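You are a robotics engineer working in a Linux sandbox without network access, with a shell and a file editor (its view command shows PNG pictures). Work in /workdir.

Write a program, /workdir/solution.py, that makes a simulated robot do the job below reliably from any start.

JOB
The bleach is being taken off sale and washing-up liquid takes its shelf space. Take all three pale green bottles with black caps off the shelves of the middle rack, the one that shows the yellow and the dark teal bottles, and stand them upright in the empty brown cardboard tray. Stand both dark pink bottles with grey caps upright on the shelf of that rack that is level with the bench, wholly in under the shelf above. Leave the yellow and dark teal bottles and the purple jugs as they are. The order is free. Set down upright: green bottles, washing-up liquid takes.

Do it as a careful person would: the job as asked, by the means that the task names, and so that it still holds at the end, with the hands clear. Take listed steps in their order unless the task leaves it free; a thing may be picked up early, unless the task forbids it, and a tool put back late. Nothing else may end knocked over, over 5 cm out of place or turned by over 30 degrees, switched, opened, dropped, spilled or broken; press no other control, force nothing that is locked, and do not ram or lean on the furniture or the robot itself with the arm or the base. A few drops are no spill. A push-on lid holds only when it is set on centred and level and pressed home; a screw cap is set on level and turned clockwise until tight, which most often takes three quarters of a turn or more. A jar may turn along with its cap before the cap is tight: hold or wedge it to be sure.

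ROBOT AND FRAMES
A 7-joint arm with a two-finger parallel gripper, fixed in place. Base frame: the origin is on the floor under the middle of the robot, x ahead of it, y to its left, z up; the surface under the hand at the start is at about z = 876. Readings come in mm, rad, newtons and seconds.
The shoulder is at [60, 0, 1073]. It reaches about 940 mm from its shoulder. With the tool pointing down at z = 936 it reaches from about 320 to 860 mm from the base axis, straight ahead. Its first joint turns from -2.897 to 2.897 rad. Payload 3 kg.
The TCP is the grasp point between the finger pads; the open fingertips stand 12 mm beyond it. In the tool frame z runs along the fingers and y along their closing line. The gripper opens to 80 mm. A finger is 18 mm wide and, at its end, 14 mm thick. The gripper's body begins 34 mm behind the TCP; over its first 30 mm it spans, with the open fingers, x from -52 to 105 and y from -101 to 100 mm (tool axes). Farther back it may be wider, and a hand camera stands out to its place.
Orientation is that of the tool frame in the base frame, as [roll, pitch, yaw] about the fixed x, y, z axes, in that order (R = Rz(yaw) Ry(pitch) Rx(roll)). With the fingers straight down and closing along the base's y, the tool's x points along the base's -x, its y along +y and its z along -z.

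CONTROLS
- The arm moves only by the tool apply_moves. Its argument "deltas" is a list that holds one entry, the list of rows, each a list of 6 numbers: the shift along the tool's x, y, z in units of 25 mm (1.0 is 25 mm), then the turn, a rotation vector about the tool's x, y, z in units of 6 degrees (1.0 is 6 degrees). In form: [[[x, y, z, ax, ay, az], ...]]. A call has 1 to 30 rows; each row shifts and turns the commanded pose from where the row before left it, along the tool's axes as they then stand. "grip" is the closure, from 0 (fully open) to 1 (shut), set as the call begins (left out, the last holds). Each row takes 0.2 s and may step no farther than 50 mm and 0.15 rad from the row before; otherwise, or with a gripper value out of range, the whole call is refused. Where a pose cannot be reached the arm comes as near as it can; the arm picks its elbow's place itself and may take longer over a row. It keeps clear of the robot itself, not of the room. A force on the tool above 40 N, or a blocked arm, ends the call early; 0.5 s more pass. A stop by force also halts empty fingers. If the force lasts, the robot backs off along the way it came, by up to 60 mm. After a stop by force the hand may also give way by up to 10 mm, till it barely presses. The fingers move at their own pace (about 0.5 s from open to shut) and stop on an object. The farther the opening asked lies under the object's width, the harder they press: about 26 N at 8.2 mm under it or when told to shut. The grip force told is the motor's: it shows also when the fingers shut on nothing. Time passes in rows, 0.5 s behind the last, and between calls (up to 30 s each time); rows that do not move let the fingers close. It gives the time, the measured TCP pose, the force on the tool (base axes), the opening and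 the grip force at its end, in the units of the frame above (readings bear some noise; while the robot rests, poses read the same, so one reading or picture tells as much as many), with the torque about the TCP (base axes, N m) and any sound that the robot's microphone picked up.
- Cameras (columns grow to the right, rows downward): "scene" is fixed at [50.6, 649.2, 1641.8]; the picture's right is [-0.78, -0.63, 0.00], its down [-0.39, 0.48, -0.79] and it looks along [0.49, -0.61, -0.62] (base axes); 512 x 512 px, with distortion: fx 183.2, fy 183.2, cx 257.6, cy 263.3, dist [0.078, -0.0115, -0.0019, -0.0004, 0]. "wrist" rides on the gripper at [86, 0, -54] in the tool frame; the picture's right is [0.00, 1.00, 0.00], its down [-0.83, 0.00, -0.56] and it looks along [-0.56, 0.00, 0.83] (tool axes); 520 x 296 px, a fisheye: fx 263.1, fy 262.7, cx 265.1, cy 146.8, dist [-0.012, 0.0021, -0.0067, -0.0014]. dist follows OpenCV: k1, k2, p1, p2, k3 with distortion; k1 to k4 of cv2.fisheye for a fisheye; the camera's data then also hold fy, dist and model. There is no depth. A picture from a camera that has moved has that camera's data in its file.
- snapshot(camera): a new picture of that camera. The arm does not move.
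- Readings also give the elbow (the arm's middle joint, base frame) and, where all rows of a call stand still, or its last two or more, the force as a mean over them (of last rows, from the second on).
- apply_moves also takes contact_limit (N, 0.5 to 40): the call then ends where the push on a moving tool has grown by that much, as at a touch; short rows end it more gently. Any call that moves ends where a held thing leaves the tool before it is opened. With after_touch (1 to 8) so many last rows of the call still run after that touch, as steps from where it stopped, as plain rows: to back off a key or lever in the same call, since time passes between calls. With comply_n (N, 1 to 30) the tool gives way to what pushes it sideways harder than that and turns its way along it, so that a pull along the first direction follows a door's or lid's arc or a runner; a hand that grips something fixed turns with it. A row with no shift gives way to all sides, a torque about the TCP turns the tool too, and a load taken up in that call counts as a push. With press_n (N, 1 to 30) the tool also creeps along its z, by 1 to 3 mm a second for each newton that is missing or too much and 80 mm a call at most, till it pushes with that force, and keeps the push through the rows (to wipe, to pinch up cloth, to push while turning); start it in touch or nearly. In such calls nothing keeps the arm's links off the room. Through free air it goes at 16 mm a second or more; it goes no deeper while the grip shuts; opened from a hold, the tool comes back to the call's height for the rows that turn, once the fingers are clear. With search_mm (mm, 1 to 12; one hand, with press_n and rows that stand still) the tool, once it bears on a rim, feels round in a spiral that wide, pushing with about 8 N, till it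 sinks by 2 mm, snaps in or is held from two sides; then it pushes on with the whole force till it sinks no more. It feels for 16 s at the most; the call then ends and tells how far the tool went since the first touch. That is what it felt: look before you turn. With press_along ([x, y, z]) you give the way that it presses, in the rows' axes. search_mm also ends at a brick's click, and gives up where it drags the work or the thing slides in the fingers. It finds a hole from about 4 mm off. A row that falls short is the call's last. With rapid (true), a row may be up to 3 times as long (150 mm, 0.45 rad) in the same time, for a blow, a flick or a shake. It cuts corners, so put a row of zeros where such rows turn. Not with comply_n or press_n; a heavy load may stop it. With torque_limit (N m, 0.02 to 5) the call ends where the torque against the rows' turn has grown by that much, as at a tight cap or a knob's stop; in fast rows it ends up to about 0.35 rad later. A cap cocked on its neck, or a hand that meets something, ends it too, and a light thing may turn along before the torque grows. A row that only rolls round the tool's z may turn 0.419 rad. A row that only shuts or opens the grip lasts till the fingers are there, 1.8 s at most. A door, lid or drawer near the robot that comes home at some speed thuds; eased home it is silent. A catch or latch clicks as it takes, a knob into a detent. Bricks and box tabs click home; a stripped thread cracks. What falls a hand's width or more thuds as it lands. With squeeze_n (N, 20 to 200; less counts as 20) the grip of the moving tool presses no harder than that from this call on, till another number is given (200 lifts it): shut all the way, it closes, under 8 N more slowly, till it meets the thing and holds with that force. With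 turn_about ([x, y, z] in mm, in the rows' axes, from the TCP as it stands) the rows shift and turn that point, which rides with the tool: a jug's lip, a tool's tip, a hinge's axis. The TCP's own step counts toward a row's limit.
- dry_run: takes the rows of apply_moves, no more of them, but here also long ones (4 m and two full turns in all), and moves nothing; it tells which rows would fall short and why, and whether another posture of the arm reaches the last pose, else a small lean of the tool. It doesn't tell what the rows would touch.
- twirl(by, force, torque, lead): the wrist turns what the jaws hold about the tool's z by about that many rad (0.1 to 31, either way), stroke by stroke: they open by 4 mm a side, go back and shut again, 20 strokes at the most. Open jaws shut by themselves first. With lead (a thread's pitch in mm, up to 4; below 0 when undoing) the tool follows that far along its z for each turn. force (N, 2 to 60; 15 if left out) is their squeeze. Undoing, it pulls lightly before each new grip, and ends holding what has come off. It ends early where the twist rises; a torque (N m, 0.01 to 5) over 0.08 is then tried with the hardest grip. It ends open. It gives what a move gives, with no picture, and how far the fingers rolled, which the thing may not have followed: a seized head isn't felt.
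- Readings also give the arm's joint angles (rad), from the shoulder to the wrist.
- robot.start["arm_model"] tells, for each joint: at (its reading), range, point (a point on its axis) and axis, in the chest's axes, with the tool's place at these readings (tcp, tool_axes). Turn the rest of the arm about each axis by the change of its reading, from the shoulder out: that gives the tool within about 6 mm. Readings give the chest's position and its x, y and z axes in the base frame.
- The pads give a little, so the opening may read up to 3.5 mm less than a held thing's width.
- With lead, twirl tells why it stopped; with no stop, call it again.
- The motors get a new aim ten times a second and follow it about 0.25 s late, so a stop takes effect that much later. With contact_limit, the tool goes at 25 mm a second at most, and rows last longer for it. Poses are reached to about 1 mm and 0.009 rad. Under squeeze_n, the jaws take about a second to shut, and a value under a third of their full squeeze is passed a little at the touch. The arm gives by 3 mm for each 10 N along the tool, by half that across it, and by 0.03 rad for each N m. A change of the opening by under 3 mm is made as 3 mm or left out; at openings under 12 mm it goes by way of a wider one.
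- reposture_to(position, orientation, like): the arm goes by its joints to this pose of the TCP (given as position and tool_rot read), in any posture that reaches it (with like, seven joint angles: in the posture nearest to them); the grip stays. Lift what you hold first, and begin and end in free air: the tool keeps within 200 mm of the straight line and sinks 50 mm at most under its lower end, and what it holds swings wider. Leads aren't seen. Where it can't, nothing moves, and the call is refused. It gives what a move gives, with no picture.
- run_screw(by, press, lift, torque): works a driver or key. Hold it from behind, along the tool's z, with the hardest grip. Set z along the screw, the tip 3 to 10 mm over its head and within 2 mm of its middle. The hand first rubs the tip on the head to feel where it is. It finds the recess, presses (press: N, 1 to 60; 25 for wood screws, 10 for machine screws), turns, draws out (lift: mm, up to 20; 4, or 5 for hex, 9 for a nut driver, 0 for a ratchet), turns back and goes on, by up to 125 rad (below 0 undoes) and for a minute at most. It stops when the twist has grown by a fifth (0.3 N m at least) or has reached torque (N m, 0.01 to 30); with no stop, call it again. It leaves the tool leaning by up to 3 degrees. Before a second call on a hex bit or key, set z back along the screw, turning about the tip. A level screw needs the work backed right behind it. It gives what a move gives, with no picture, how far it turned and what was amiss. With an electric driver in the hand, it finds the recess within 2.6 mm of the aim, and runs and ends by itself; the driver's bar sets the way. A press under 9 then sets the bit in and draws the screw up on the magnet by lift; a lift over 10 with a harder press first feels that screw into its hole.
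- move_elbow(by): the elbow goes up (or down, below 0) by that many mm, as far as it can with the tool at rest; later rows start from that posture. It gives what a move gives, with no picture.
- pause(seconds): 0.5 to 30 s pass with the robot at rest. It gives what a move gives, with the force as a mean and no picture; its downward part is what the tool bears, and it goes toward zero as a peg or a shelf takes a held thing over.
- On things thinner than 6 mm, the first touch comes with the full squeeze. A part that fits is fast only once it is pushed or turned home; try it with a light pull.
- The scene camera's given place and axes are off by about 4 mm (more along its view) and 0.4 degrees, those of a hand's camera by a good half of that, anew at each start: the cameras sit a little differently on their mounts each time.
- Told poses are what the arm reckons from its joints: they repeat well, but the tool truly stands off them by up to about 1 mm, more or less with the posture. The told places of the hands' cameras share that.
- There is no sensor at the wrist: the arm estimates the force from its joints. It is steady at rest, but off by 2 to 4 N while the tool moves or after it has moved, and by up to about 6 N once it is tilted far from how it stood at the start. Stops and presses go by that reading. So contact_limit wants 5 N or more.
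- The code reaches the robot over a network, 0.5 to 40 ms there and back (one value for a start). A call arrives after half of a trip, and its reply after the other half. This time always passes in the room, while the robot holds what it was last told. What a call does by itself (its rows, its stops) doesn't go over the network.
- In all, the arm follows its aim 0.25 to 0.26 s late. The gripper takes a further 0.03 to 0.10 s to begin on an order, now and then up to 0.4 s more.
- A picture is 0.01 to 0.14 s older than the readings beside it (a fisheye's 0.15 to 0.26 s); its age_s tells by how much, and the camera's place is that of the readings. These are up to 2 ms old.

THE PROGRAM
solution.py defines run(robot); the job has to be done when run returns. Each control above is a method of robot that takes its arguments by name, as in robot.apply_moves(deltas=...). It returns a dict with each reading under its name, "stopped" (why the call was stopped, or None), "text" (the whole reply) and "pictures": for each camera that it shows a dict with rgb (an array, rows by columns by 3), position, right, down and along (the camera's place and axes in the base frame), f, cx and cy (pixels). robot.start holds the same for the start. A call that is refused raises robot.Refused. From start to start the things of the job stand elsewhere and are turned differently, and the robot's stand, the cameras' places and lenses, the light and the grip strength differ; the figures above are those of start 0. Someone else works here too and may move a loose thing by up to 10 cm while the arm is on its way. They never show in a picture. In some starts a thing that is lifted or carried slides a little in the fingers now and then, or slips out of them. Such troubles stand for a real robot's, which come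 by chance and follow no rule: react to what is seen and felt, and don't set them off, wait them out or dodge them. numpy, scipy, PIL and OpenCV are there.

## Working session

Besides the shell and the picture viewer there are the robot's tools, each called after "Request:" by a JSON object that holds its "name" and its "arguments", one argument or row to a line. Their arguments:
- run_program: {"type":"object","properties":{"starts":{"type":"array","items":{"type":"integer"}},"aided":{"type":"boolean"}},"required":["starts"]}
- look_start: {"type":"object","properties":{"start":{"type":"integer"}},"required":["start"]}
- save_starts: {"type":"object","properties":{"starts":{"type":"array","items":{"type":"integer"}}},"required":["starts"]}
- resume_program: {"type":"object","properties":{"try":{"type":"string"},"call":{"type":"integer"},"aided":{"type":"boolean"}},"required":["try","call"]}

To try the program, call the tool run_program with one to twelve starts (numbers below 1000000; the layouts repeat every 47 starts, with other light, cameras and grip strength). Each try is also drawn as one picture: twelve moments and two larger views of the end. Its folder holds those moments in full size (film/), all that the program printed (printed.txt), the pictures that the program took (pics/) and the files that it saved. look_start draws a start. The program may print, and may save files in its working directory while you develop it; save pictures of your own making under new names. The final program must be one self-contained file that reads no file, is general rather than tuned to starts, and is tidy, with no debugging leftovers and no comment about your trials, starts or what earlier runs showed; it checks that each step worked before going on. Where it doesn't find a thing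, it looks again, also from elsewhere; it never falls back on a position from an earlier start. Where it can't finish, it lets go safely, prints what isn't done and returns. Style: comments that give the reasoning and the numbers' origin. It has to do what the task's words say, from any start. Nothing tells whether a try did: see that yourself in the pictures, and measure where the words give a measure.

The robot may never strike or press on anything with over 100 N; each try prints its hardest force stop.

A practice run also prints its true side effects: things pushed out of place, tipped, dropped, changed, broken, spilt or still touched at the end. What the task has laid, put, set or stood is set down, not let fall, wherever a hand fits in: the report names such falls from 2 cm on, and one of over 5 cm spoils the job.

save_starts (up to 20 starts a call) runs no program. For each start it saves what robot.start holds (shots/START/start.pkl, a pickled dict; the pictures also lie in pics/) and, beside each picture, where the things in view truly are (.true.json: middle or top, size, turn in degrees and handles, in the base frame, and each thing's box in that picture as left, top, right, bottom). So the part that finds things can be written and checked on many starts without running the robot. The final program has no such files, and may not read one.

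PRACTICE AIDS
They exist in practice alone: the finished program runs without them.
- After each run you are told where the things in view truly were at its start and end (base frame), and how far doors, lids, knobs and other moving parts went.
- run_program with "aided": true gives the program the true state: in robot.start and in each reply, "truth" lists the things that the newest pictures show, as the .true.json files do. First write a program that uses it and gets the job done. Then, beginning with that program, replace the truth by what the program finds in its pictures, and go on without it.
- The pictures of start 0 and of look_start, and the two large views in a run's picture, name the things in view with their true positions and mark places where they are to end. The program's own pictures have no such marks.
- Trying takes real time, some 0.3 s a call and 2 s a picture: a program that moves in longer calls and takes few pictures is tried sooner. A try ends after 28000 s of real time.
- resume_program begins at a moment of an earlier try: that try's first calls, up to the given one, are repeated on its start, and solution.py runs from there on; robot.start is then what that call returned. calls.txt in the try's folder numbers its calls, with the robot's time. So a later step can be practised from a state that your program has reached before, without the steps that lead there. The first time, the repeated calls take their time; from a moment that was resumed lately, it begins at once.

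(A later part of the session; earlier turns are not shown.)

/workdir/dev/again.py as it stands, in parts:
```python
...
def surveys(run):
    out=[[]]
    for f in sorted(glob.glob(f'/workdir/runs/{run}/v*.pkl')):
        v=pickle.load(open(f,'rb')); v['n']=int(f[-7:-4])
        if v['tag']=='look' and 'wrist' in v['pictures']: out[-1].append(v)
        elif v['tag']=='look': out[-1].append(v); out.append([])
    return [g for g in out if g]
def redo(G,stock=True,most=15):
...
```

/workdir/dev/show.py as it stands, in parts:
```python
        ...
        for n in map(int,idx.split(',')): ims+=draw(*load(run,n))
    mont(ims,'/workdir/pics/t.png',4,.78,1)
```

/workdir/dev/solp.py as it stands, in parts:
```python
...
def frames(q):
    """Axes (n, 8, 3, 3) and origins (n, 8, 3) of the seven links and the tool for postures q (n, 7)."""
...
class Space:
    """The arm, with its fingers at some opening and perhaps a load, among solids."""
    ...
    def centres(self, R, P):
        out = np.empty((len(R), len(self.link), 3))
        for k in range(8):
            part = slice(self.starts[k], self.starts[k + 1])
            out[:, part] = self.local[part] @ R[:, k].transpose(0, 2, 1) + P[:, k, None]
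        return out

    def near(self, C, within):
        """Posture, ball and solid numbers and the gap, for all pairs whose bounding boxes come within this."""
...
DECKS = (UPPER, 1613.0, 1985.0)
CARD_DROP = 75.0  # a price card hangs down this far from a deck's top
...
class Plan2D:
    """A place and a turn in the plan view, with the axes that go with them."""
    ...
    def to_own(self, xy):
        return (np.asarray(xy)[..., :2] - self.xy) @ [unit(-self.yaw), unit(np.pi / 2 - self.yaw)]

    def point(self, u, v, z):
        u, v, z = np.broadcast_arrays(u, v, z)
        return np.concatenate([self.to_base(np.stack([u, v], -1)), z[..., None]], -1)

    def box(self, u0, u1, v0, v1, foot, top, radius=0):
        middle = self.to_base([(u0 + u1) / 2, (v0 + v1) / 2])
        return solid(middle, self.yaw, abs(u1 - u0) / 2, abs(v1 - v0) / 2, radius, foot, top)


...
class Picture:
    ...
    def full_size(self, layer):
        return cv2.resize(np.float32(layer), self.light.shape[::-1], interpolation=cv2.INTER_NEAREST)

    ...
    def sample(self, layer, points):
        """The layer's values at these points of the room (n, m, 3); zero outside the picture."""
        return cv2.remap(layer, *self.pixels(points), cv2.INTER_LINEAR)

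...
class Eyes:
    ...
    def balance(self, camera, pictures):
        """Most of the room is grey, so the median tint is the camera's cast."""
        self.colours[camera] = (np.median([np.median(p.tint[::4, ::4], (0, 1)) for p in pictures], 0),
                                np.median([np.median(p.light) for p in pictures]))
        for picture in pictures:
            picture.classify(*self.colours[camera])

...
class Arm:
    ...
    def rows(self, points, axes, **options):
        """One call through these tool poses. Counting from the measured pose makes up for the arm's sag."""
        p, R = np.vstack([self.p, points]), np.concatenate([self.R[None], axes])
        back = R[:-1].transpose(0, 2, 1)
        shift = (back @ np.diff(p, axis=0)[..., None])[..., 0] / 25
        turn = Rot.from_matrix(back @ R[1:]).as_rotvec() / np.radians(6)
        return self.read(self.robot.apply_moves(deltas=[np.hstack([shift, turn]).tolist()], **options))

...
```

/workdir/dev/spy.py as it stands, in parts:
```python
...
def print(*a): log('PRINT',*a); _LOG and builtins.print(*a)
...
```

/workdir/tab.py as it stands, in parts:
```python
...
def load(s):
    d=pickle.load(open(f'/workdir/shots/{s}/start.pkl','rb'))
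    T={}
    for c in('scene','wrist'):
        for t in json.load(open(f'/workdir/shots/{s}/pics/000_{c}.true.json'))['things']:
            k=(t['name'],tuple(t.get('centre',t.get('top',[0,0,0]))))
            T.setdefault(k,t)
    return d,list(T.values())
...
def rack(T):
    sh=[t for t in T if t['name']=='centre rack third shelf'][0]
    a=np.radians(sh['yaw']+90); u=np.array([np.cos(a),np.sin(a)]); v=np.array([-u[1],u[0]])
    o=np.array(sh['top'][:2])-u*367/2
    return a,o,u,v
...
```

View /workdir/runs/031_start114/film.png

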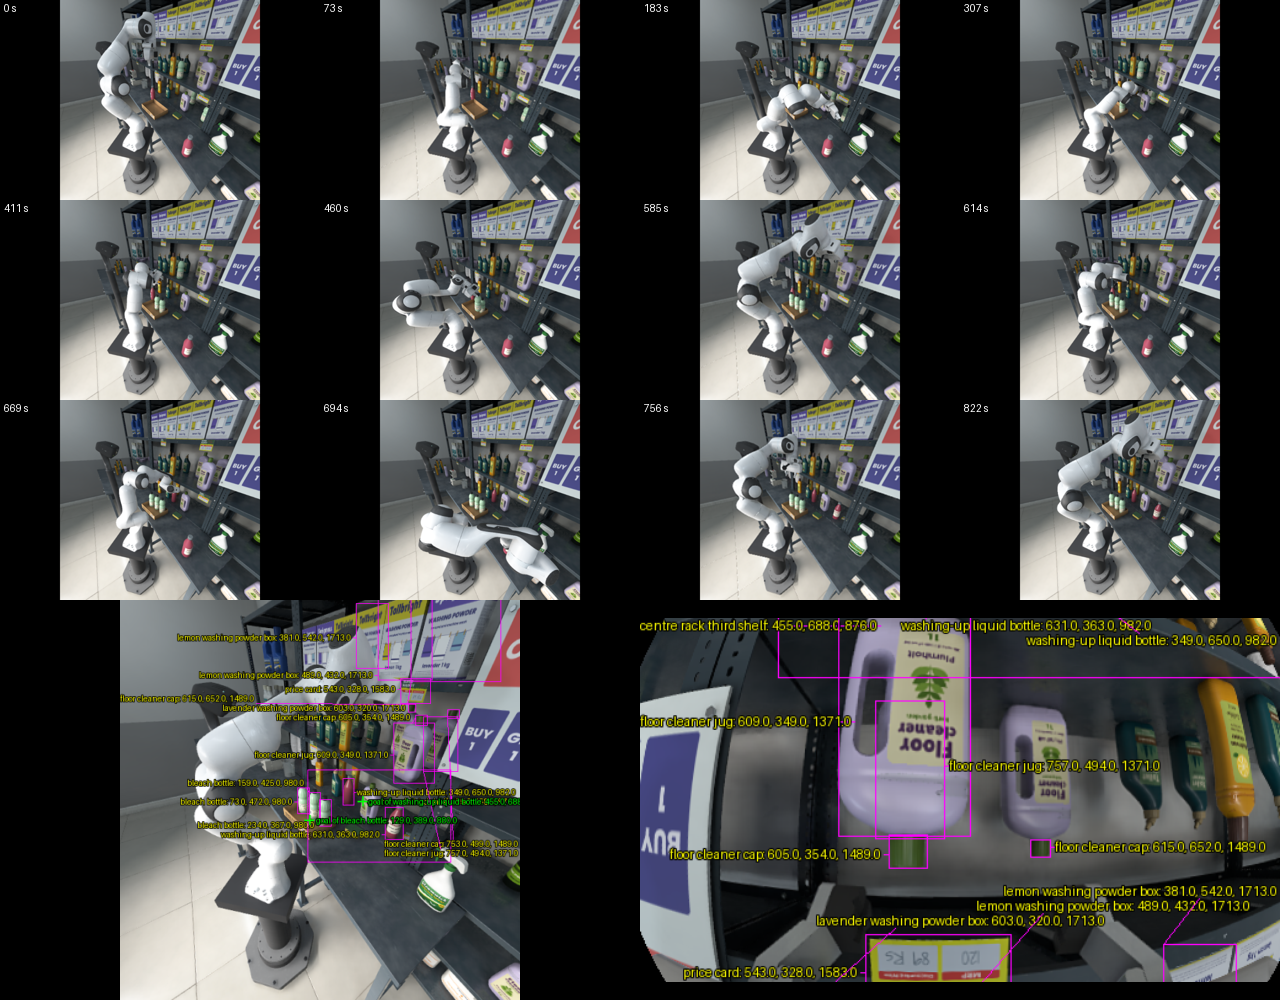

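```bash
cd /workdir/dev && cat > t49.py <<'E'
from off import *
import glob
np.set_printoptions(precision=2)
run=sys.argv[1]
last=None
for f in sorted(glob.glob(f'../runs/{run}/v*.pkl')):
    v=pickle.load(open(f,'rb'))
    c=[(np.round(t['centre']).tolist(),t.get('tilt'),t.get('size')) for t in v['truth'] if t['name']=='price card' and t['centre'][2]<1400]
    if v['rack'] and v['t']<float(sys.argv[2]): rack=Plan2D(*v['rack']); cards=v['cards']; things=v['things']
    if c and v['t']<float(sys.argv[3]): print(f[-8:],round(v['t'],1),list(v['pictures']),c)
tr=np.loadtxt(f'../runs/{run}/trace.txt')
print(rack.xy,np.degrees(rack.yaw),cards)
sp=Space([rack.box(-5,2,v0,v1,d-CARD_DROP,d) for v0,v1,d in cards[:1]],62)
for r in tr[tr[:,0]<float(sys.argv[3])]:
    R,P=frames(r[1:8]); C=sp.centres(R,P); n,b,k,d=sp.near(C,40); m=k==0
    if m.any() and d[m].min()<25:
        i=np.flatnonzero(m)[d[m].argmin()]
        print('%.1f'%r[0],r[1:8],rack.to_own(r[8:11]).round(),r[10].round(),'F',r[11:14],'link',sp.link[b[i]],sp.local[b[i]],'gap %.1f'%d[i],rack.to_own(C[0,b[i]]).round(),C[0,b[i],2].round())
E
OMP_NUM_THREADS=1 python3 t49.py 031_start114 130 400
```

```text
v004.pkl 18.1 ['wrist'] [([616.0, 256.0, 1215.0], 90, [100.0, 68.0, 1.0])]
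v006.pkl 28.4 ['wrist'] [([616.0, 256.0, 1215.0], 90, [100.0, 68.0, 1.0])]
v007.pkl 38.2 ['wrist'] [([616.0, 256.0, 1215.0], 90, [100.0, 68.0, 1.0])]
v009.pkl 57.0 ['wrist'] [([616.0, 256.0, 1215.0], 90, [100.0, 68.0, 1.0])]
v010.pkl 62.0 ['wrist'] [([616.0, 256.0, 1215.0], 90, [100.0, 68.0, 1.0])]
v011.pkl 66.9 ['wrist'] [([55.0, 817.0, 1214.0], 90, [100.0, 70.0, 1.0])]
v012.pkl 71.9 ['wrist'] [([55.0, 817.0, 1214.0], 90, [100.0, 70.0, 1.0])]
v015.pkl 110.8 ['wrist'] [([616.0, 256.0, 1215.0], 90, [100.0, 68.0, 1.0])]
v016.pkl 110.8 ['scene'] [([616.0, 256.0, 1215.0], 90, [100.0, 68.0, 1.0])]
v017.pkl 159.8 ['scene'] [([616.0, 256.0, 1215.0], 90, [100.0, 68.0, 1.0])]
v018.pkl 168.1 ['scene'] [([616.0, 256.0, 1215.0], 90, [100.0, 68.0, 1.0])]
v019.pkl 178.5 ['scene'] [([616.0, 256.0, 1215.0], 90, [100.0, 68.0, 1.0])]
v020.pkl 182.6 ['wrist'] [([616.0, 256.0, 1215.0], 90, [100.0, 68.0, 1.0])]
v021.pkl 182.6 ['scene'] [([616.0, 256.0, 1215.0], 90, [100.0, 68.0, 1.0])]
v022.pkl 186.2 ['wrist'] [([616.0, 256.0, 1215.0], 90, [100.0, 68.0, 1.0])]
v023.pkl 186.2 ['scene'] [([616.0, 256.0, 1215.0], 90, [100.0, 68.0, 1.0])]
v024.pkl 189.7 ['wrist'] [([616.0, 256.0, 1215.0], 90, [100.0, 68.0, 1.0])]
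v025.pkl 192.7 ['wrist'] [([616.0, 256.0, 1215.0], 90, [100.0, 68.0, 1.0])]
v026.pkl 196.3 ['wrist'] [([616.0, 256.0, 1215.0], 90, [100.0, 68.0, 1.0])]
v027.pkl 199.1 ['wrist'] [([616.0, 256.0, 1215.0], 90, [100.0, 68.0, 1.0])]
v028.pkl 222.7 ['scene'] [([616.0, 256.0, 1215.0], 90, [100.0, 68.0, 1.0])]
v029.pkl 238.7 ['scene'] [([55.0, 817.0, 1214.0], 90, [100.0, 70.0, 1.0])]
v030.pkl 254.0 ['scene'] [([55.0, 817.0, 1214.0], 90, [100.0, 70.0, 1.0])]
v032.pkl 274.8 ['wrist'] [([616.0, 256.0, 1215.0], 90, [100.0, 68.0, 1.0])]
v033.pkl 289.3 ['scene'] [([616.0, 256.0, 1215.0], 90, [100.0, 68.0, 1.0])]
v041.pkl 319.5 ['wrist'] [([616.0, 256.0, 1215.0], 90, [100.0, 68.0, 1.0])]
v042.pkl 322.3 ['wrist'] [([616.0, 256.0, 1215.0], 90, [100.0, 68.0, 1.0])]
v043.pkl 348.0 ['scene'] [([55.0, 817.0, 1214.0], 90, [100.0, 70.0, 1.0])]
v044.pkl 368.7 ['scene'] [([55.0, 817.0, 1214.0], 90, [100.0, 70.0, 1.0])]
v045.pkl 375.6 ['scene'] [([55.0, 817.0, 1214.0], 90, [100.0, 70.0, 1.0])]
v046.pkl 391.8 ['wrist'] [([55.0, 817.0, 1214.0], 90, [100.0, 70.0, 1.0])]
[319.86 552.71] 44.68965972997339 [(np.float64(-477.0), np.float64(-367.0), 1250.0), (np.float64(323.0), np.float64(433.0), 1250.0), (np.float64(-373.0), np.float64(-263.0), 1613.0), (np.float64(163.0), np.float64(277.0), 1613.0)]
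195.3 [-0.43  0.87  1.29  1.92 -2.42  1.37  1.98] [ 131. -434.] 1075.0 F [-4.6 -0.4  2.7] link 5 [0. 0. 6.] gap 16.6 [ -47. -318.] 1149.0
196.3 [-0.43  0.87  1.3   1.92 -2.42  1.37  1.98] [ 130. -434.] 1075.0 F [-4.5 -0.3  2.8] link 5 [0. 0. 6.] gap 17.4 [ -47. -316.] 1150.0
198.1 [-0.43  0.87  1.29  1.92 -2.42  1.37  1.98] [ 131. -434.] 1075.0 F [-4.2 -0.1  4.7] link 5 [0. 0. 6.] gap 16.5 [ -47. -318.] 1150.0
199.1 [-0.43  0.87  1.29  1.92 -2.42  1.37  1.98] [ 131. -434.] 1075.0 F [-4.2  0.   4.5] link 5 [0. 0. 6.] gap 16.6 [ -47. -318.] 1149.0
200.9 [-0.45  0.87  1.33  1.91 -2.4   1.36  1.95] [ 131. -434.] 1089.0 F [-4.2 -0.5 -3.6] link 5 [0. 0. 6.] gap 13.2 [ -48. -318.] 1163.0
206.4 [-0.75  0.74  1.64  2.24 -2.36  1.28  1.98] [  63. -346.] 1128.0 F [-3.6 -1.4 -2.9] link 7 [  0. -52. -56.] gap 20.4 [ -13. -346.] 1137.0
207.7 [-0.78  0.74  1.66  2.26 -2.36  1.26  1.98] [  57. -341.] 1129.0 F [-3.5 -0.7 -3.8] link 7 [  0. -52. -56.] gap 21.6 [ -18. -343.] 1139.0
208.5 [-0.78  0.79  1.67  2.27 -2.38  1.3   1.95] [  57. -341.] 1129.0 F [-3.5 -1.  -3.4] link 7 [  0. -52. -56.] gap 22.4 [ -19. -342.] 1139.0
```

```bash
cd /workdir/dev && OMP_NUM_THREADS=1 python3 t49.py 031_start114 130 600 | awk '$1 ~ /^v/ ? $2>320 : $1>320' | cut -c1-200; awk '$1>320 && $1<530' ../runs/031_start114/trace.txt | awk '{printf "%6.1f q", $1; for(i=2;i<=8;i++) printf " %5.2f",$i; x=$9-319.86;y=$10-552.71; printf "  p %4.0f %4.0f %4.0f F %4.1f %4.1f %4.1f w%2.0f\n",x*.711+y*.703,y*.711-x*.703,$11,$12,$13,$14,$15}' | awk '{k=$3 $4 $5 $6; if(k!=l) print; l=k}' | head -70
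```

```text
v042.pkl 322.3 ['wrist'] [([616.0, 256.0, 1215.0], 90, [100.0, 68.0, 1.0])]
v043.pkl 348.0 ['scene'] [([55.0, 817.0, 1214.0], 90, [100.0, 70.0, 1.0])]
v044.pkl 368.7 ['scene'] [([55.0, 817.0, 1214.0], 90, [100.0, 70.0, 1.0])]
v045.pkl 375.6 ['scene'] [([55.0, 817.0, 1214.0], 90, [100.0, 70.0, 1.0])]
v046.pkl 391.8 ['wrist'] [([55.0, 817.0, 1214.0], 90, [100.0, 70.0, 1.0])]
v049.pkl 410.6 ['scene'] [([55.0, 817.0, 1214.0], 90, [100.0, 70.0, 1.0])]
v050.pkl 414.5 ['wrist'] [([55.0, 817.0, 1214.0], 90, [100.0, 70.0, 1.0])]
v051.pkl 414.5 ['scene'] [([55.0, 817.0, 1214.0], 90, [100.0, 70.0, 1.0])]
v059.pkl 452.1 ['scene'] [([616.0, 256.0, 1215.0], 90, [100.0, 68.0, 1.0])]
v060.pkl 457.7 ['scene'] [([616.0, 256.0, 1215.0], 90, [100.0, 68.0, 1.0])]
v061.pkl 459.6 ['scene'] [([616.0, 256.0, 1215.0], 90, [100.0, 68.0, 1.0])]
v062.pkl 469.0 ['scene'] [([55.0, 817.0, 1214.0], 90, [100.0, 70.0, 1.0])]
v063.pkl 474.8 ['scene'] [([55.0, 817.0, 1214.0], 90, [100.0, 70.0, 1.0])]
v064.pkl 486.6 ['wrist'] [([55.0, 817.0, 1214.0], 90, [100.0, 70.0, 1.0])]
v067.pkl 520.5 ['wrist'] [([616.0, 256.0, 1215.0], 90, [100.0, 68.0, 1.0])]
v069.pkl 536.3 ['wrist'] [([616.0, 256.0, 1215.0], 90, [100.0, 68.0, 1.0])]
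v070.pkl 541.2 ['wrist'] [([616.0, 256.0, 1215.0], 90, [100.0, 68.0, 1.0])]
v071.pkl 549.4 ['wrist'] [([55.0, 817.0, 1214.0], 90, [100.0, 70.0, 1.0])]
v072.pkl 554.4 ['wrist'] [([55.0, 817.0, 1214.0], 90, [100.0, 70.0, 1.0])]
v075.pkl 586.2 ['wrist'] [([616.0, 256.0, 1215.0], 90, [100.0, 68.0, 1.0])]
v076.pkl 586.2 ['scene'] [([616.0, 256.0, 1215.0], 90, [100.0, 68.0, 1.0])]
[319.86 552.71] 44.68965972997339 [(np.float64(-477.0), np.float64(-367.0), 1250.0), (np.float64(323.0), np.float64(433.0), 1250.0), (np.float64(-373.0), np.float64(-263.0), 1613.0), (np.float64(163.0
 321.2 q  0.90  1.10  0.44  0.82 -1.92  1.49  1.85  p  276 -133 1074 F -4.5  0.7  2.7 w29
 324.0 q  0.90  1.08  0.44  0.82 -1.92  1.49  1.84  p  275 -133 1088 F -4.1  0.2 -3.7 w29
 326.9 q  0.87  0.97  0.43  0.99 -1.90  1.49  1.89  p  262 -136 1102 F -5.2 -0.8 -3.8 w29
 327.9 q  0.78  1.01  0.61  1.00 -2.04  1.55  1.87  p  262 -136 1100 F -5.5 -0.2 -3.4 w29
 334.2 q  0.78  0.79  0.65  1.36 -2.02  1.48  1.99  p  211  -26 1105 F -5.3 -1.1 -2.9 w29
 340.4 q  0.85  0.72  0.72  1.47 -2.00  1.56  2.00  p  156   56 1123 F -4.4 -1.1 -3.3 w29
 346.7 q  0.95  0.64  0.80  1.56 -1.81  1.91  2.06  p   50   92 1142 F -5.0 -0.1 -3.5 w29
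 348.0 q  0.96  0.64  0.80  1.58 -1.81  1.91  2.06  p   45   95 1141 F -4.4  0.0 -2.8 w29
 354.6 q  1.03  0.58  0.88  1.62 -1.80  1.93  2.03  p  -17  173 1173 F -5.0  1.0 -2.2 w29
 361.0 q  1.08  0.46  0.94  1.57 -1.80  1.83  1.86  p  -64  237 1271 F -4.5 -0.3 -3.8 w29
 362.0 q  0.95  0.56  1.15  1.58 -1.93  1.92  1.84  p  -63  237 1270 F -5.5 -0.6 -3.6 w29
 365.1 q  0.62  0.35  1.29  1.89 -1.83  1.64  1.98  p  -67  193 1236 F -5.0 -1.4 -3.5 w29
 366.1 q  0.54  0.51  1.45  1.90 -1.95  1.78  1.94  p  -67  193 1235 F -5.4 -1.0 -4.7 w29
 367.2 q  0.52  0.73  1.59  1.92 -2.15  1.95  1.86  p  -67  193 1235 F -5.7 -0.9 -3.6 w29
 368.7 q  0.41  0.71  1.67  2.04 -2.11  1.97  1.93  p  -88  171 1221 F -6.4 -1.3 -2.7 w29
 369.9 q  0.43  0.84  1.71  2.05 -2.22  2.06  1.87  p  -88  172 1220 F -6.3 -1.5 -3.4 w29
 372.5 q  0.22  0.88  1.92  2.36 -2.12  2.20  1.97  p -159  113 1195 F -4.9 -1.0 -2.2 w29
 373.5 q  0.30  1.07  1.90  2.38 -2.31  2.34  1.86  p -159  114 1194 F -4.1 -0.9 -2.4 w29
 375.6 q  0.18  1.14  2.01  2.61 -2.26  2.39  1.90  p -205   74 1175 F -5.0 -1.4 -2.4 w29
 376.7 q  0.20  1.17  2.00  2.61 -2.30  2.42  1.87  p -205   74 1175 F -4.6 -1.2 -3.0 w29
 380.3 q  0.06  1.22  1.94  2.79 -2.34  2.39  1.95  p -212   35 1121 F -5.9 -0.8 -2.7 w29
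 381.6 q  0.06  1.22  1.92  2.79 -2.34  2.40  1.98  p -209   30 1113 F -6.3 -0.4 -3.0 w29
 382.3 q  0.07  1.24  1.92  2.79 -2.36  2.41  1.97  p -209   30 1113 F -6.0 -0.6 -3.3 w29
 383.6 q  0.05  1.24  1.89  2.80 -2.38  2.42  1.96  p -205   24 1106 F -6.4 -1.6 -2.5 w29
 388.6 q  0.06  1.23  1.81  2.81 -2.40  2.42  2.04  p -205   21 1078 F -5.2 -0.5 -3.1 w29
 400.0 q  0.11  1.16  1.88  2.79 -2.35  2.40  1.89  p -220   45 1102 F -5.6 -1.3  1.9 w62
 406.4 q  0.55  0.89  1.64  1.86 -1.73  2.32  0.49  p -109  117 1145 F -4.2 -1.1  1.2 w62
 407.8 q  0.59  0.49  1.36  1.86 -1.41  1.97  0.50  p -109  117 1145 F -5.1 -0.8  1.6 w62
 409.1 q  0.81  0.29  1.03  1.87 -1.25  1.79  0.46  p -110  117 1145 F -4.3  0.0  1.5 w62
 410.6 q  0.73  0.22  1.05  1.78 -1.17  1.62  0.52  p  -86  134 1188 F -5.0  0.0  1.0 w62
 413.4 q  0.44 -0.06  0.97  1.66 -0.65  0.94  0.41  p  -15  122 1356 F -4.3 -1.1  0.9 w62
 416.8 q  0.42 -0.16  0.79  1.64 -0.36  0.72  0.27  p    5   69 1442 F -4.3 -0.4  0.9 w62
 419.9 q  0.41 -0.17  0.69  1.63 -0.23  0.62  0.19  p   25   18 1476 F -4.1 -0.4  1.9 w62
 422.8 q  0.40 -0.14  0.62  1.64 -0.14  0.54  0.15  p   52  -28 1475 F -4.3 -1.2  1.9 w62
 423.8 q  0.40 -0.14  0.62  1.63 -0.14  0.55  0.15  p   52  -27 1475 F -4.0 -1.3  1.7 w62
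 425.9 q  0.41 -0.09  0.62  1.66 -0.09  0.50  0.16  p   70  -31 1447 F -4.0 -2.1  2.6 w62
 428.1 q  0.41 -0.09  0.62  1.65 -0.08  0.51  0.16  p   70  -31 1448 F -4.2 -1.8  3.1 w30
 430.9 q  0.41 -0.10  0.61  1.63 -0.06  0.54  0.14  p   63  -33 1462 F -3.4 -0.9 -3.8 w30
 435.3 q  0.33 -0.27  0.77  1.66 -0.35  0.72  0.63  p   -6   22 1478 F -3.9 -1.3 -3.4 w30
 436.6 q  0.44 -0.24  0.69  1.65 -0.41  0.75  0.66  p   -6   22 1477 F -4.1 -1.2 -3.5 w30
 439.7 q  0.41 -0.45  0.71  1.81 -0.50  0.92  0.94  p  -66   -3 1450 F -4.6 -0.3 -3.2 w30
 440.7 q  0.50 -0.42  0.65  1.80 -0.56  0.94  0.98  p  -66   -3 1450 F -4.0 -1.1 -3.1 w30
 443.4 q  0.48 -0.55  0.62  2.00 -0.59  0.97  1.13  p  -89  -54 1398 F -4.7  0.1 -3.2 w30
 444.6 q  0.47 -0.56  0.62  2.02 -0.61  0.97  1.15  p  -92  -58 1393 F -4.6  0.0 -3.6 w30
 445.3 q  0.50 -0.55  0.61  2.02 -0.63  0.98  1.16  p  -92  -58 1393 F -3.9 -0.1 -3.2 w30
 449.3 q  0.56 -0.82  0.59  2.27 -0.55  1.12  1.26  p -185  -91 1343 F -3.8 -0.5 -3.0 w30
 450.2 q  0.67 -0.77  0.54  2.27 -0.65  1.16  1.33  p -184  -92 1344 F -3.8 -0.5 -3.3 w30
 452.1 q  0.64 -0.86  0.55  2.37 -0.63  1.25  1.40  p -215 -129 1314 F -4.1  0.4 -3.7 w30
 453.2 q  0.72 -0.82  0.50  2.36 -0.69  1.29  1.45  p -215 -129 1314 F -3.8  0.7 -3.4 w30
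 457.7 q  0.86 -0.98  0.62  2.72 -0.58  1.24  1.66  p -276 -115 1180 F -4.3  0.8 -2.7 w30
 466.3 q  0.96 -0.87  0.43  2.45 -0.67  1.02  1.29  p -225  -35 1312 F -4.6 -0.7 -4.7 w30
 469.0 q  1.03 -0.76  0.46  2.41 -0.68  0.86  1.26  p -214   41 1306 F -4.1 -1.3 -4.5 w30
 474.8 q  0.98 -0.69  0.64  2.58 -0.82  0.55  1.50  p -233  117 1187 F -3.8 -0.8 -3.3 w30
 479.9 q  0.78 -0.67  0.79  2.69 -1.06  0.28  1.78  p -231  115 1102 F -2.8 -0.8 -3.6 w30
 483.4 q  0.68 -0.68  0.89  2.70 -1.13  0.23  1.89  p -231  115 1078 F -3.0 -0.6 -3.1 w30
 487.9 q  0.67 -0.69  0.90  2.70 -1.12  0.22  1.88  p -231  115 1078 F -3.0 -0.9  1.7 w62
 494.8 q  0.19 -0.54  0.59  2.30 -1.06  0.61  1.65  p  -41 -225 1291 F -4.7  0.4  2.0 w62
 501.1 q -0.44 -0.50 -0.19  1.89 -0.51  1.99  0.47  p -648 -547 1332 F  1.8  1.5  1.5 w62
 502.4 q -0.72 -0.49 -0.01  1.92 -0.44  1.93  0.38  p -648 -547 1328 F  0.5  2.1  0.7 w62
 503.5 q -0.99 -0.50  0.17  1.93 -0.36  1.88  0.29  p -648 -548 1328 F  0.4  2.4  1.2 w62
 505.7 q -1.06 -0.55 -0.15  1.81 -0.06  2.09  0.11  p -718 -465 1359 F -0.6  1.8  0.1 w62
 510.7 q -0.72 -0.56  0.17  1.81  0.07  2.09 -0.12  p -471 -484 1360 F  0.1  0.6  0.1 w62
 513.0 q -0.75 -0.56  0.18  1.80  0.08  2.09 -0.13  p -472 -484 1362 F -0.3  0.9 -0.3 w62
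 515.7 q -0.48 -0.63  0.39  1.80  0.17  2.13 -0.33  p -332 -365 1362 F  0.5  2.0  0.5 w62
 516.9 q -0.17 -0.57  0.22  1.80  0.09  2.11 -0.18  p -333 -366 1363 F  0.6  2.4  0.7 w62
 518.1 q  0.10 -0.55  0.06  1.80  0.03  2.10 -0.06  p -332 -365 1362 F  0.3  3.0  1.0 w62
 519.4 q  0.18 -0.55  0.15  1.80  0.06  2.09 -0.11  p -299 -309 1360 F  0.5  1.5  0.9 w62
 524.4 q  0.44 -0.61  0.38  1.80  0.16  2.11 -0.30  p -296 -116 1360 F -1.0  1.7  1.6 w62
 525.4 q  0.62 -0.58  0.28  1.80  0.11  2.10 -0.21  p -296 -116 1360 F -0.2  1.8  0.7 w62
 526.4 q  0.81 -0.56  0.18  1.81  0.07  2.09 -0.13  p -296 -116 1360 F -0.4  1.5  1.1 w62
```

```bash
cd /workdir/dev && OMP_NUM_THREADS=1 python3 t49.py 031_start114 130 900 | awk '$1 ~ /^v/ ? $2>586 : $1>586' | grep -v '55.0, 817' | cut -c1-200; grep -h "^ *[0-9.]* stock [0-9]* pics" ../runs/0{27,29,30,31}*/log.txt | grep -v "goods 0" | sed -e 's/.*cards //' -e 's/clutter.*//' | python3 -c "
import sys,ast,collections
c=collections.Counter()
for l in sys.stdin:
    cs=ast.literal_eval(l.strip())
    T=[(-470,-368,1250),(322,426,1250),(-368,-266,1613),(165,267,1613)]
    o=[]
    for a,b,d in T:
        m=[x for x in cs if x[2]==d and x[0]<b and x[1]>a]
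        o.append('MISS' if not m else 'ok' if min(x[0] for x in m)<a+8 and max(x[1] for x in m)>b-8 and len(m)==1 else 'part')
    c[tuple(o)]+=1
for k,v in c.most_common(): print(v,k)
"
```

```text
v075.pkl 586.2 ['wrist'] [([616.0, 256.0, 1215.0], 90, [100.0, 68.0, 1.0])]
v076.pkl 586.2 ['scene'] [([616.0, 256.0, 1215.0], 90, [100.0, 68.0, 1.0])]
v077.pkl 603.1 ['scene'] [([616.0, 256.0, 1215.0], 90, [100.0, 68.0, 1.0])]
v078.pkl 604.5 ['scene'] [([616.0, 256.0, 1215.0], 90, [100.0, 68.0, 1.0])]
v094.pkl 672.7 ['scene'] [([616.0, 256.0, 1215.0], 90, [100.0, 68.0, 1.0])]
v095.pkl 676.1 ['wrist'] [([616.0, 256.0, 1215.0], 90, [100.0, 68.0, 1.0])]
v096.pkl 676.1 ['scene'] [([616.0, 256.0, 1215.0], 90, [100.0, 68.0, 1.0])]
v097.pkl 679.1 ['wrist'] [([616.0, 256.0, 1215.0], 90, [100.0, 68.0, 1.0])]
v098.pkl 679.1 ['scene'] [([616.0, 256.0, 1215.0], 90, [100.0, 68.0, 1.0])]
v099.pkl 682.2 ['wrist'] [([616.0, 256.0, 1215.0], 90, [100.0, 68.0, 1.0])]
v100.pkl 685.0 ['wrist'] [([616.0, 256.0, 1215.0], 90, [100.0, 68.0, 1.0])]
v101.pkl 687.6 ['wrist'] [([616.0, 256.0, 1215.0], 90, [100.0, 68.0, 1.0])]
v102.pkl 690.4 ['wrist'] [([616.0, 256.0, 1215.0], 90, [100.0, 68.0, 1.0])]
v103.pkl 694.0 ['scene'] [([616.0, 256.0, 1215.0], 90, [100.0, 68.0, 1.0])]
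v104.pkl 704.5 ['scene'] [([616.0, 256.0, 1215.0], 90, [100.0, 68.0, 1.0])]
v105.pkl 715.1 ['scene'] [([608.0, 275.0, 1160.0], 148, [100.0, 68.0, 1.0])]
v106.pkl 727.1 ['wrist'] [([668.0, 317.0, 1112.0], 149, [100.0, 68.0, 1.0])]
v111.pkl 765.4 ['wrist'] [([751.0, 367.0, 876.0], 0, [100.0, 68.0, 1.0])]
[319.86 552.71] 44.68965972997339 [(np.float64(-477.0), np.float64(-367.0), 1250.0), (np.float64(323.0), np.float64(433.0), 1250.0), (np.float64(-373.0), np.float64(-263.0), 1613.0), (np.float64(163.0
672.7 [ 1.66 -0.56 -1.24  2.2   0.7   1.35 -1.67] [-112. -282.] 1182.0 F [-1.2  1.1  2.5] link 7 [  0. -78. -56.] gap 21.3 [ -48. -353.] 1186.0
712.2 [ 1.88 -0.89 -1.34  2.33  0.44  0.49 -1.54] [ -24. -342.] 1142.0 F [-3.2 -0.8  1.4] link 7 [  0. -78. -56.] gap -12.0 [  -5. -434.] 1163.0
715.1 [ 1.98 -0.87 -1.35  2.38  0.52  0.16 -1.51] [   2. -338.] 1130.0 F [-3.4 -1.3  2.2] link 7 [  0. -73. -84.] gap -6.2 [ -25. -442.] 1161.0
720.2 [ 2.39 -0.85 -1.58  2.19  0.58 -0.23 -1.44] [  88. -351.] 1108.0 F [-4.3 -2.   2.5] link 6 [ 0.  0. 80.] gap -19.4 [ -26. -383.] 1156.0
723.8 [ 2.41 -0.93 -1.61  2.2   0.53 -0.28 -1.47] [  87. -351.] 1084.0 F [-4.  -2.4  3.6] link 6 [ 0.  0. 80.] gap 0.9 [ -27. -383.] 1131.0
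725.0 [ 2.41 -0.93 -1.61  2.2   0.53 -0.27 -1.47] [  87. -351.] 1084.0 F [-3.9 -2.2  2.8] link 6 [ 0.  0. 80.] gap 1.6 [ -27. -382.] 1130.0
726.1 [ 2.41 -0.93 -1.61  2.2   0.53 -0.27 -1.47] [  87. -351.] 1084.0 F [-4.  -2.4  2.9] link 6 [ 0.  0. 80.] gap 1.6 [ -27. -382.] 1130.0
727.1 [ 2.41 -0.93 -1.61  2.2   0.53 -0.27 -1.47] [  87. -351.] 1084.0 F [-4.  -2.4  2.9] link 6 [ 0.  0. 80.] gap 1.6 [ -27. -382.] 1130.0
728.3 [ 2.41 -0.93 -1.61  2.2   0.53 -0.28 -1.47] [  86. -350.] 1083.0 F [-3.5 -2.4  2.3] link 6 [ 0.  0. 80.] gap 2.1 [ -27. -381.] 1130.0
729.4 [ 2.41 -0.93 -1.61  2.2   0.53 -0.28 -1.47] [  87. -350.] 1083.0 F [-3.7 -2.1  2.2] link 6 [ 0.  0. 80.] gap 1.5 [ -27. -381.] 1130.0
54 ('ok', 'ok', 'ok', 'ok')
26 ('ok', 'ok', 'part', 'ok')
9 ('ok', 'ok', 'ok', 'part')
3 ('part', 'ok', 'part', 'ok')
2 ('MISS', 'ok', 'part', 'ok')
1 ('ok', 'MISS', 'part', 'ok')
1 ('part', 'part', 'part', 'ok')
```

```bash
cd /workdir && cat src/d1_picture.py; cat dev/again.py
```

```text
# ------------------------------------------------------------------ pictures
# Colours as (warm, green) = ((R - B) / 2, G - (R + B) / 2) of the channels' logarithms, which shade does not
# change; the room's grey is (0, 0). Then their spread, how much darker than usual they can be (the pale bottles'
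# mirror images in the shelves are darker), and whose they are. Bodies come first, then labels.
COLOURS = [
    (0.00, 0.17, 0.03, -0.8, "green"), (0.27, -0.46, 0.07, -1.6, "pink"), (0.32, 0.04, 0.035, -1.6, "tray"),
    (-0.03, -0.12, 0.03, -0.05, "purple"), (0.13, 0.07, 0.025, -0.05, "purple"),
    (0.85, 0.42, 0.14, -1.6, "yellow"), (0.36, 0.39, 0.07, -1.6, "yellow"),
    (-0.52, 0.44, 0.10, -1.6, "teal"), (-0.30, 0.30, 0.05, -1.6, "teal"), (0.03, 0.29, 0.03, -1.6, "teal"),
    (0.02, 0.00, 0.035, -9, "grey"), (-0.10, 0.00, 0.035, -9, "grey"), (-0.07, 0.07, 0.03, -9, "grey"),
    (-0.16, 0.13, 0.035, -9, "grey"),
]
FAR = 9999.0


class Picture:
    def __init__(self, data, balls):
        """balls: centres and radii of the robot's parts, which hide what lies behind them."""
        self.lens, self.position = data, np.array(data["position"])
        self.axes = np.array([data["right"], data["down"], data["along"]])
        self.fisheye = data["model"] == "fisheye"
        logs = np.log(cv2.GaussianBlur(data["rgb"].astype(np.float32), (0, 0), 0.8) + 4)
        r, g, b = logs.transpose(2, 0, 1)
        self.light, self.tint = logs.mean(2), np.dstack([(r - b) / 2, g - (r + b) / 2])
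        self.rays = self.pixel_rays()
        self.open = self.rays @ self.axes[2] > (np.cos(1.06) if self.fisheye else 0)  # the fisheye's corners are black
        for centre, radius in balls:
            self.open &= ~self.cone(centre, radius + 4)
        self.shares, self.depths = {}, {}
        self.clear_light = np.where(self.full_size(self.open), self.light, np.nan)

    def pixel_rays(self):
        """The directions of every second pixel of every second row."""
        c = self.lens
        K = np.array([[c["f"], 0, c["cx"]], [0, c["fy"], c["cy"]], [0, 0, 1]])
        grid = np.stack(np.meshgrid(*(np.arange(0.5, n, 2) for n in self.light.shape[::-1])), -1)
        flat = (cv2.fisheye if self.fisheye else cv2).undistortPoints(grid.reshape(-1, 1, 2), K, np.array(c["dist"]))
        rays = np.c_[flat[:, 0], np.ones(len(flat))] @ self.axes
        return np.float32(rays / norm(rays)[:, None]).reshape(*grid.shape[:2], 3)

    def remount(self, shift, turn):
        """Correct the camera's place and axes by a shift and a turn, both in its own axes. The turn is about the
        fingertips, 100 mm ahead, so that it leaves them where they were seen."""
        turn = Rot.from_rotvec(turn @ self.axes).as_matrix().T
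        self.position = self.position + shift @ self.axes + 100 * (self.axes[2] - self.axes[2] @ turn)
        self.axes, self.rays, self.depths = self.axes @ turn, self.rays @ np.float32(turn), {}

    def cone(self, centre, radius):
        to = np.float32(centre - self.position)
        return self.rays @ to > (np.sqrt(to @ to - radius ** 2) if norm(to) > radius else -FAR)

    def full_size(self, layer):
        return cv2.resize(np.float32(layer), self.light.shape[::-1], interpolation=cv2.INTER_NEAREST)

    def pixels(self, points):
        """Column and row of points in the room; outside the picture for those behind the camera."""
        c, k = self.lens, np.float32(self.lens["dist"])
        x, y, z = np.moveaxis(np.float32(points - self.position) @ np.float32(self.axes.T), -1, 0)
        r = np.sqrt(x * x + y * y) + 1e-6
        angle = np.minimum(np.arctan2(r, z), 1.4 if self.fisheye else 1.15)
        if self.fisheye:
            t = angle ** 2
            scale = angle * (1 + t * (k[0] + t * (k[1] + t * (k[2] + t * k[3])))) / r
            x, y = x * scale, y * scale
        else:
            x, y = x * np.tan(angle) / r, y * np.tan(angle) / r
            t = x * x + y * y
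            scale = 1 + t * (k[0] + t * (k[1] + t * k[4])) + 2 * (k[2] * y + k[3] * x)
            x, y = x * scale + k[3] * t, y * scale + k[2] * t
        return x * np.float32(c["f"]) + np.float32(c["cx"]), y * np.float32(c["fy"]) + np.float32(c["cy"])

    def sample(self, layer, points):
        """The layer's values at these points of the room (n, m, 3); zero outside the picture."""
        return cv2.remap(layer, *self.pixels(points), cv2.INTER_LINEAR)

    def classify(self, cast, usual):
        """Each pixel's share in each kind, given the camera's colour cast and usual brightness. Gloss pales a colour,
        so its spread is wider towards grey; grain makes the colour of dark pixels less sure."""
        warm, green = np.moveaxis(self.tint - np.float32(cast), -1, 0)
        grain = 0.25 * np.exp(-2 * self.light)
        odds = {}
        for a, b, spread, darkest, kind in COLOURS:
            size = float(np.hypot(a, b))
            across, along = spread ** 2 + grain, spread ** 2 + grain + (0.2 * size) ** 2
            off = ((warm * b - green * a) / size) ** 2 / across + ((warm * a + green * b) / size - size) ** 2 / along
            odds[kind] = odds.get(kind, 0) + np.exp(-off / 2) / np.sqrt(across * along) * (self.light > usual + darkest)
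        total = sum(odds.values()) + 1.0
        self.shares = {kind: np.float16(value / total) for kind, value in odds.items()}

    def depth(self, solids):
        """How far each ray runs before it meets one of the solids, each taken as an eight-sided prism."""
        depth = np.full(self.open.shape, FAR, np.float32)
        for one in solids:
            if one not in self.depths:
                x, y, yaw, hx, hy, r, foot, top = one
                middle, turns = np.array([x, y, (foot + top) / 2]), np.arange(4) * np.pi / 4
                some = np.flatnonzero(self.cone(middle, norm(np.array([hx, hy, (top - foot) / 2]))))
                sides = np.vstack([np.c_[unit(yaw + turns).T, np.zeros(4)], UP])
                half = np.r_[np.abs(unit(turns)).T @ [hx - r, hy - r] + r, (top - foot) / 2][:, None]
                rate = np.float32(sides) @ self.rays.reshape(-1, 3)[some].T + 1e-9
                at, span = np.float32(sides @ (middle - self.position))[:, None] / rate, np.float32(half) / np.abs(rate)
                enter = (at - span).max(0)
                hit = (enter > 0) & (enter < (at + span).min(0))
                self.depths[one] = np.int32(some[hit]), enter[hit]
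            some, enter = self.depths[one]
            depth.flat[some] = np.minimum(depth.flat[some], enter)
        return depth


def climb(score, start, steps, rounds):
    """The best place near start, and its score: a grid round the best so far, which shrinks once its middle wins."""
    grid = np.indices([3] * len(steps)).reshape(len(steps), -1).T - 1.0
    best, steps = np.array(start, float), np.array(steps, float)
    for _ in range(8 * rounds):
        values = score(best + grid * steps)
        if values.max() > values[len(grid) // 2]:
            best = best + grid[values.argmax()] * steps
            continue
        steps, rounds = steps / 2, rounds - 1
        if rounds == 0:
            break
    return best, values.max()


def peaks(score, size):
    """The indices of a map's local maxima, best first."""
    found = np.argwhere(score == ndimage.maximum_filter(score, size))
    return [tuple(i) for i in found[np.argsort(-score[tuple(found.T)])]]


def beside_edges(edges, span, count):
    """Points along straight edges (one end, other end, way to the brighter side): first all those on the brighter
    side, then their partners."""
    first, last, across = np.array(edges, float).transpose(1, 0, 2)
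    along = first[:, None] + np.linspace(0, 1, count)[:, None] * (last - first)[:, None]
    return np.stack([along + span * across[:, None], along - span * across[:, None]]).reshape(1, -1, 3)


def step_score(picture, layer, points):
    light = picture.sample(layer, points).reshape(len(points), 2, -1)
    return np.tanh(np.where(light.min(1) > 1, light[:, 0] - light[:, 1], 0) / 0.3).sum(1)


# The wrist camera's right, down and along in the tool's axes, and the edges between the open fingers' light metal
# and dark pads, on the side that faces it.
CAMERA_AXES = np.array([[0, 1, 0], [-0.8262, 0, -0.5634], [-0.5634, 0, 0.8262]])
FINGER_EDGES = [edge for s in (-1, 1) for edge in (((9, s * 51, 8.3), (9, s * 49.1, -3.8), (0, s, 0)),
                                                   ((9, s * 47.9, -6.3), (9, s * 39.6, -14.2), (0, s * 0.7, -0.7)))]


def mount_error(pictures):
    """Where the wrist camera truly sits, against its told place and in its own axes, from where it sees the fingers."""
    view, light = pictures[0], np.mean([picture.light for picture in pictures], 0)
    own = (beside_edges(FINGER_EDGES, 0.6, 16) - CAMERA_AT) @ CAMERA_AXES.T

    def score(errors):
        return step_score(view, 1 + light / 3, view.position + (own - errors[:, None]) @ view.axes)

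    errors = np.indices((17, 17, 7)).reshape(3, -1).T * [0.8, 0.8, 2] - [6.4, 6.4, 6]
    return climb(score, errors[score(errors).argmax()], [0.4, 0.4, 1], 3)[0]


# Straight edges of the rack and its bench in the rack's axes. The decks' lips are lighter than the shade under
# them, the floor and the wall than the steel, and where two racks' posts meet there is a dark seam.
BENCH_FRONT, BENCH_END = -397.0, -781.0
LEVEL_EDGES = [((0, -400, z), (0, 400, z), (0, 0, way)) for z, way in ((1218, 1), (1251, -1), (1582, 1))] + [
    ((u, -v, BENCH), (u, v, BENCH), (way, 0, 0))
    for u, v, way in ((BENCH_FRONT, 750, -1), (BENCH_FRONT, 400, -1), (2, 480, -1), (377, 480, 1))]
CROSS_EDGES = [((0, side * v, BENCH + 20), (0, side * v, 1330), (0, side * way, 0)) for side in (-1, 1)
               for v, way in ((496, 1), (535, -1), (541, 1))] + [
    ((BENCH_FRONT, BENCH_END, BENCH), (0, BENCH_END, BENCH), (0, -1, 0))]


def fit_rack(pictures):
    """The rack's front that lays its edges best on the pictures' edges, or None if none fits well. Poses are the
    rack's yaw and the base's u and v; the level edges give the first two, whatever the third."""
    def score(poses, edges=LEVEL_EDGES + CROSS_EDGES, span=3, count=40):
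        own = beside_edges(edges, span, count)
        u, v = own[..., 0] - poses[:, 1:2], own[..., 1] - poses[:, 2:3]
        c, s = np.cos(poses[:, :1]), np.sin(poses[:, :1])
        points = np.stack([c * u - s * v, s * u + c * v, own[..., 2] + 0 * u], -1)
        return sum(step_score(picture, picture.clear_light, points) for picture in pictures)

    grid = np.stack(np.meshgrid(np.radians(np.arange(-90, 90, 0.75)), np.arange(-900, -430, 5), 0), -1)[:, :, 0]
    rough = np.array([score(row, LEVEL_EDGES, 7, 24) for row in grid])
    fits = []
    for peak in peaks(rough, 3)[:30]:
        pose = climb(lambda p: score(np.c_[p, 0 * p[:, 0]], LEVEL_EDGES, 4), grid[peak][:2], [0.007, 3], 2)[0]
        poses = np.array([[*pose, v] for v in np.arange(-BAY, BAY, 3)])
        fits.append(climb(score, poses[score(poses, CROSS_EDGES, 3, 16).argmax()], [0.005, 3, 3], 2))
    (yaw, u, v), best = max(fits, key=lambda fit: fit[1])
    return Plan2D(Plan2D((0, 0), yaw).to_base([-u, -v]), yaw) if best > 200 else None


def refine_rack(pictures, rack):
    """The rack's front again, together with the camera's small turn on its mount. Turns count as mm at 500 mm."""
    own = beside_edges(LEVEL_EDGES + CROSS_EDGES, 2.5, 80)[0]

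    def misfit(x):
        points = Plan2D(rack.xy + x[:2], rack.yaw + x[2] / 500).point(*own.T)
        turned = [points - np.cross(x[3:] @ p.axes / 500, points - p.position - 100 * p.axes[2]) for p in pictures]
        return x[3:] @ x[3:] / 2 - sum(step_score(p, p.clear_light, at[None])[0] for p, at in zip(pictures, turned))

    x = minimize(misfit, np.zeros(6), method="Nelder-Mead",
                 options={"initial_simplex": 2 * np.eye(7, 6, -1), "xatol": 0.1, "fatol": 0.5}).x
    return Plan2D(rack.xy + x[:2], rack.yaw + x[2] / 500), x[3:] / 500
# redo any survey of a run offline: python3 again.py 'glob' [which]
from show import *
import glob,os
NAMES={'bleach bottle':'green','washing-up liquid bottle':'pink','tray':'tray'}
class A: holding=None
def surveys(run):
    out=[[]]
    for f in sorted(glob.glob(f'/workdir/runs/{run}/v*.pkl')):
        v=pickle.load(open(f,'rb')); v['n']=int(f[-7:-4])
        if v['tag']=='look' and 'wrist' in v['pictures']: out[-1].append(v)
        elif v['tag']=='look': out[-1].append(v); out.append([])
    return [g for g in out if g]
def redo(G,stock=True,most=15):
    last=G[-1]; V=[v for v in G if 'wrist' in v['pictures']][:most]
    arm=A(); arm.q,arm.width=V[0]['q'],V[0]['w']; rob=A(); rob.start=V[0]; sc=Scene(np.zeros(3)); e=Eyes(rob,arm,sc); e.pictures=[]
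    e.mounts['wrist']=V[-1]['mount'].copy(); sc.rack=Plan2D(*last['rack'])
    for v in V:
        arm.q,arm.width=v['q'],v['w']; p=e.develop(v,'wrist'); p.n=v['n']; e.pictures.append(p)
    T={}
    for v in G:
        for t in v['truth']:
            if t['name'] in NAMES: c=t.get('centre') or t['top']; T[(NAMES[t['name']],round(c[0]),round(c[1]),1250 if c[2]>1250 else 876)]=t
    if stock: e.take_stock(OUTLINES)
    return e,sc,T
if __name__=='__main__':
  for r in sorted(glob.glob('/workdir/runs/'+sys.argv[1])):
    run=os.path.basename(r); S=surveys(run)
    for k in ([int(x) for x in sys.argv[2].split(',')] if len(sys.argv)>2 else range(len(S))):
        t0=time.time(); e,sc,T=redo(S[k])
        print(run,k,'cpu %.0f'%(time.time()-t0),*[f"{x.kind[0]} {min([norm(np.array(k[1:3])-x.xy) for k in T if k[0]==x.kind and k[3]==x.z],default=-1):.1f}" for x in sorted(sc.of_kind(*WANTED),key=lambda t:t.kind)],'goods',len(sc.things)-len(sc.of_kind(*WANTED)),sc.missing(),flush=True)
```

```bash
cd /workdir/dev && cat > t50.py <<'E'
from again import *
run,k=sys.argv[1],int(sys.argv[2])
G=surveys(run)[k]; e,sc,T=redo(G,stock=False)
e.balance('wrist',e.pictures); print(e.colours)
v=np.arange(520,-520,-2.); rows=[]
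for deck in DECKS[:2]:
  pts=sc.rack.point(-1,v[None],deck-np.arange(-6,90,2.)[:,None])
  for p in e.pictures:
    seen=p.sample(p.full_size(p.open),pts)
    if seen.mean()<.15: continue
    im=p.sample((255*(p.lens['rgb']/255)**.6).astype(np.uint8),pts)[...,::-1].copy()
    y=p.sample(np.float32(p.shares['yellow']),pts)
    cv2.putText(im,str(p.n),(2,12),0,.4,(0,255,0))
    rows.append(np.hstack([im,np.uint8(np.dstack([80*(1-seen),255*y,255*y]))]))
cv2.imwrite('/workdir/pics/t.png',cv2.resize(np.vstack(rows),None,fx=1.4,fy=1.4))
E
OMP_NUM_THREADS=1 python3 t50.py 031_start114 1
```

```text
{'wrist': (array([-0.03074014,  0.02655745], dtype=float32), np.float32(4.032531))}
```

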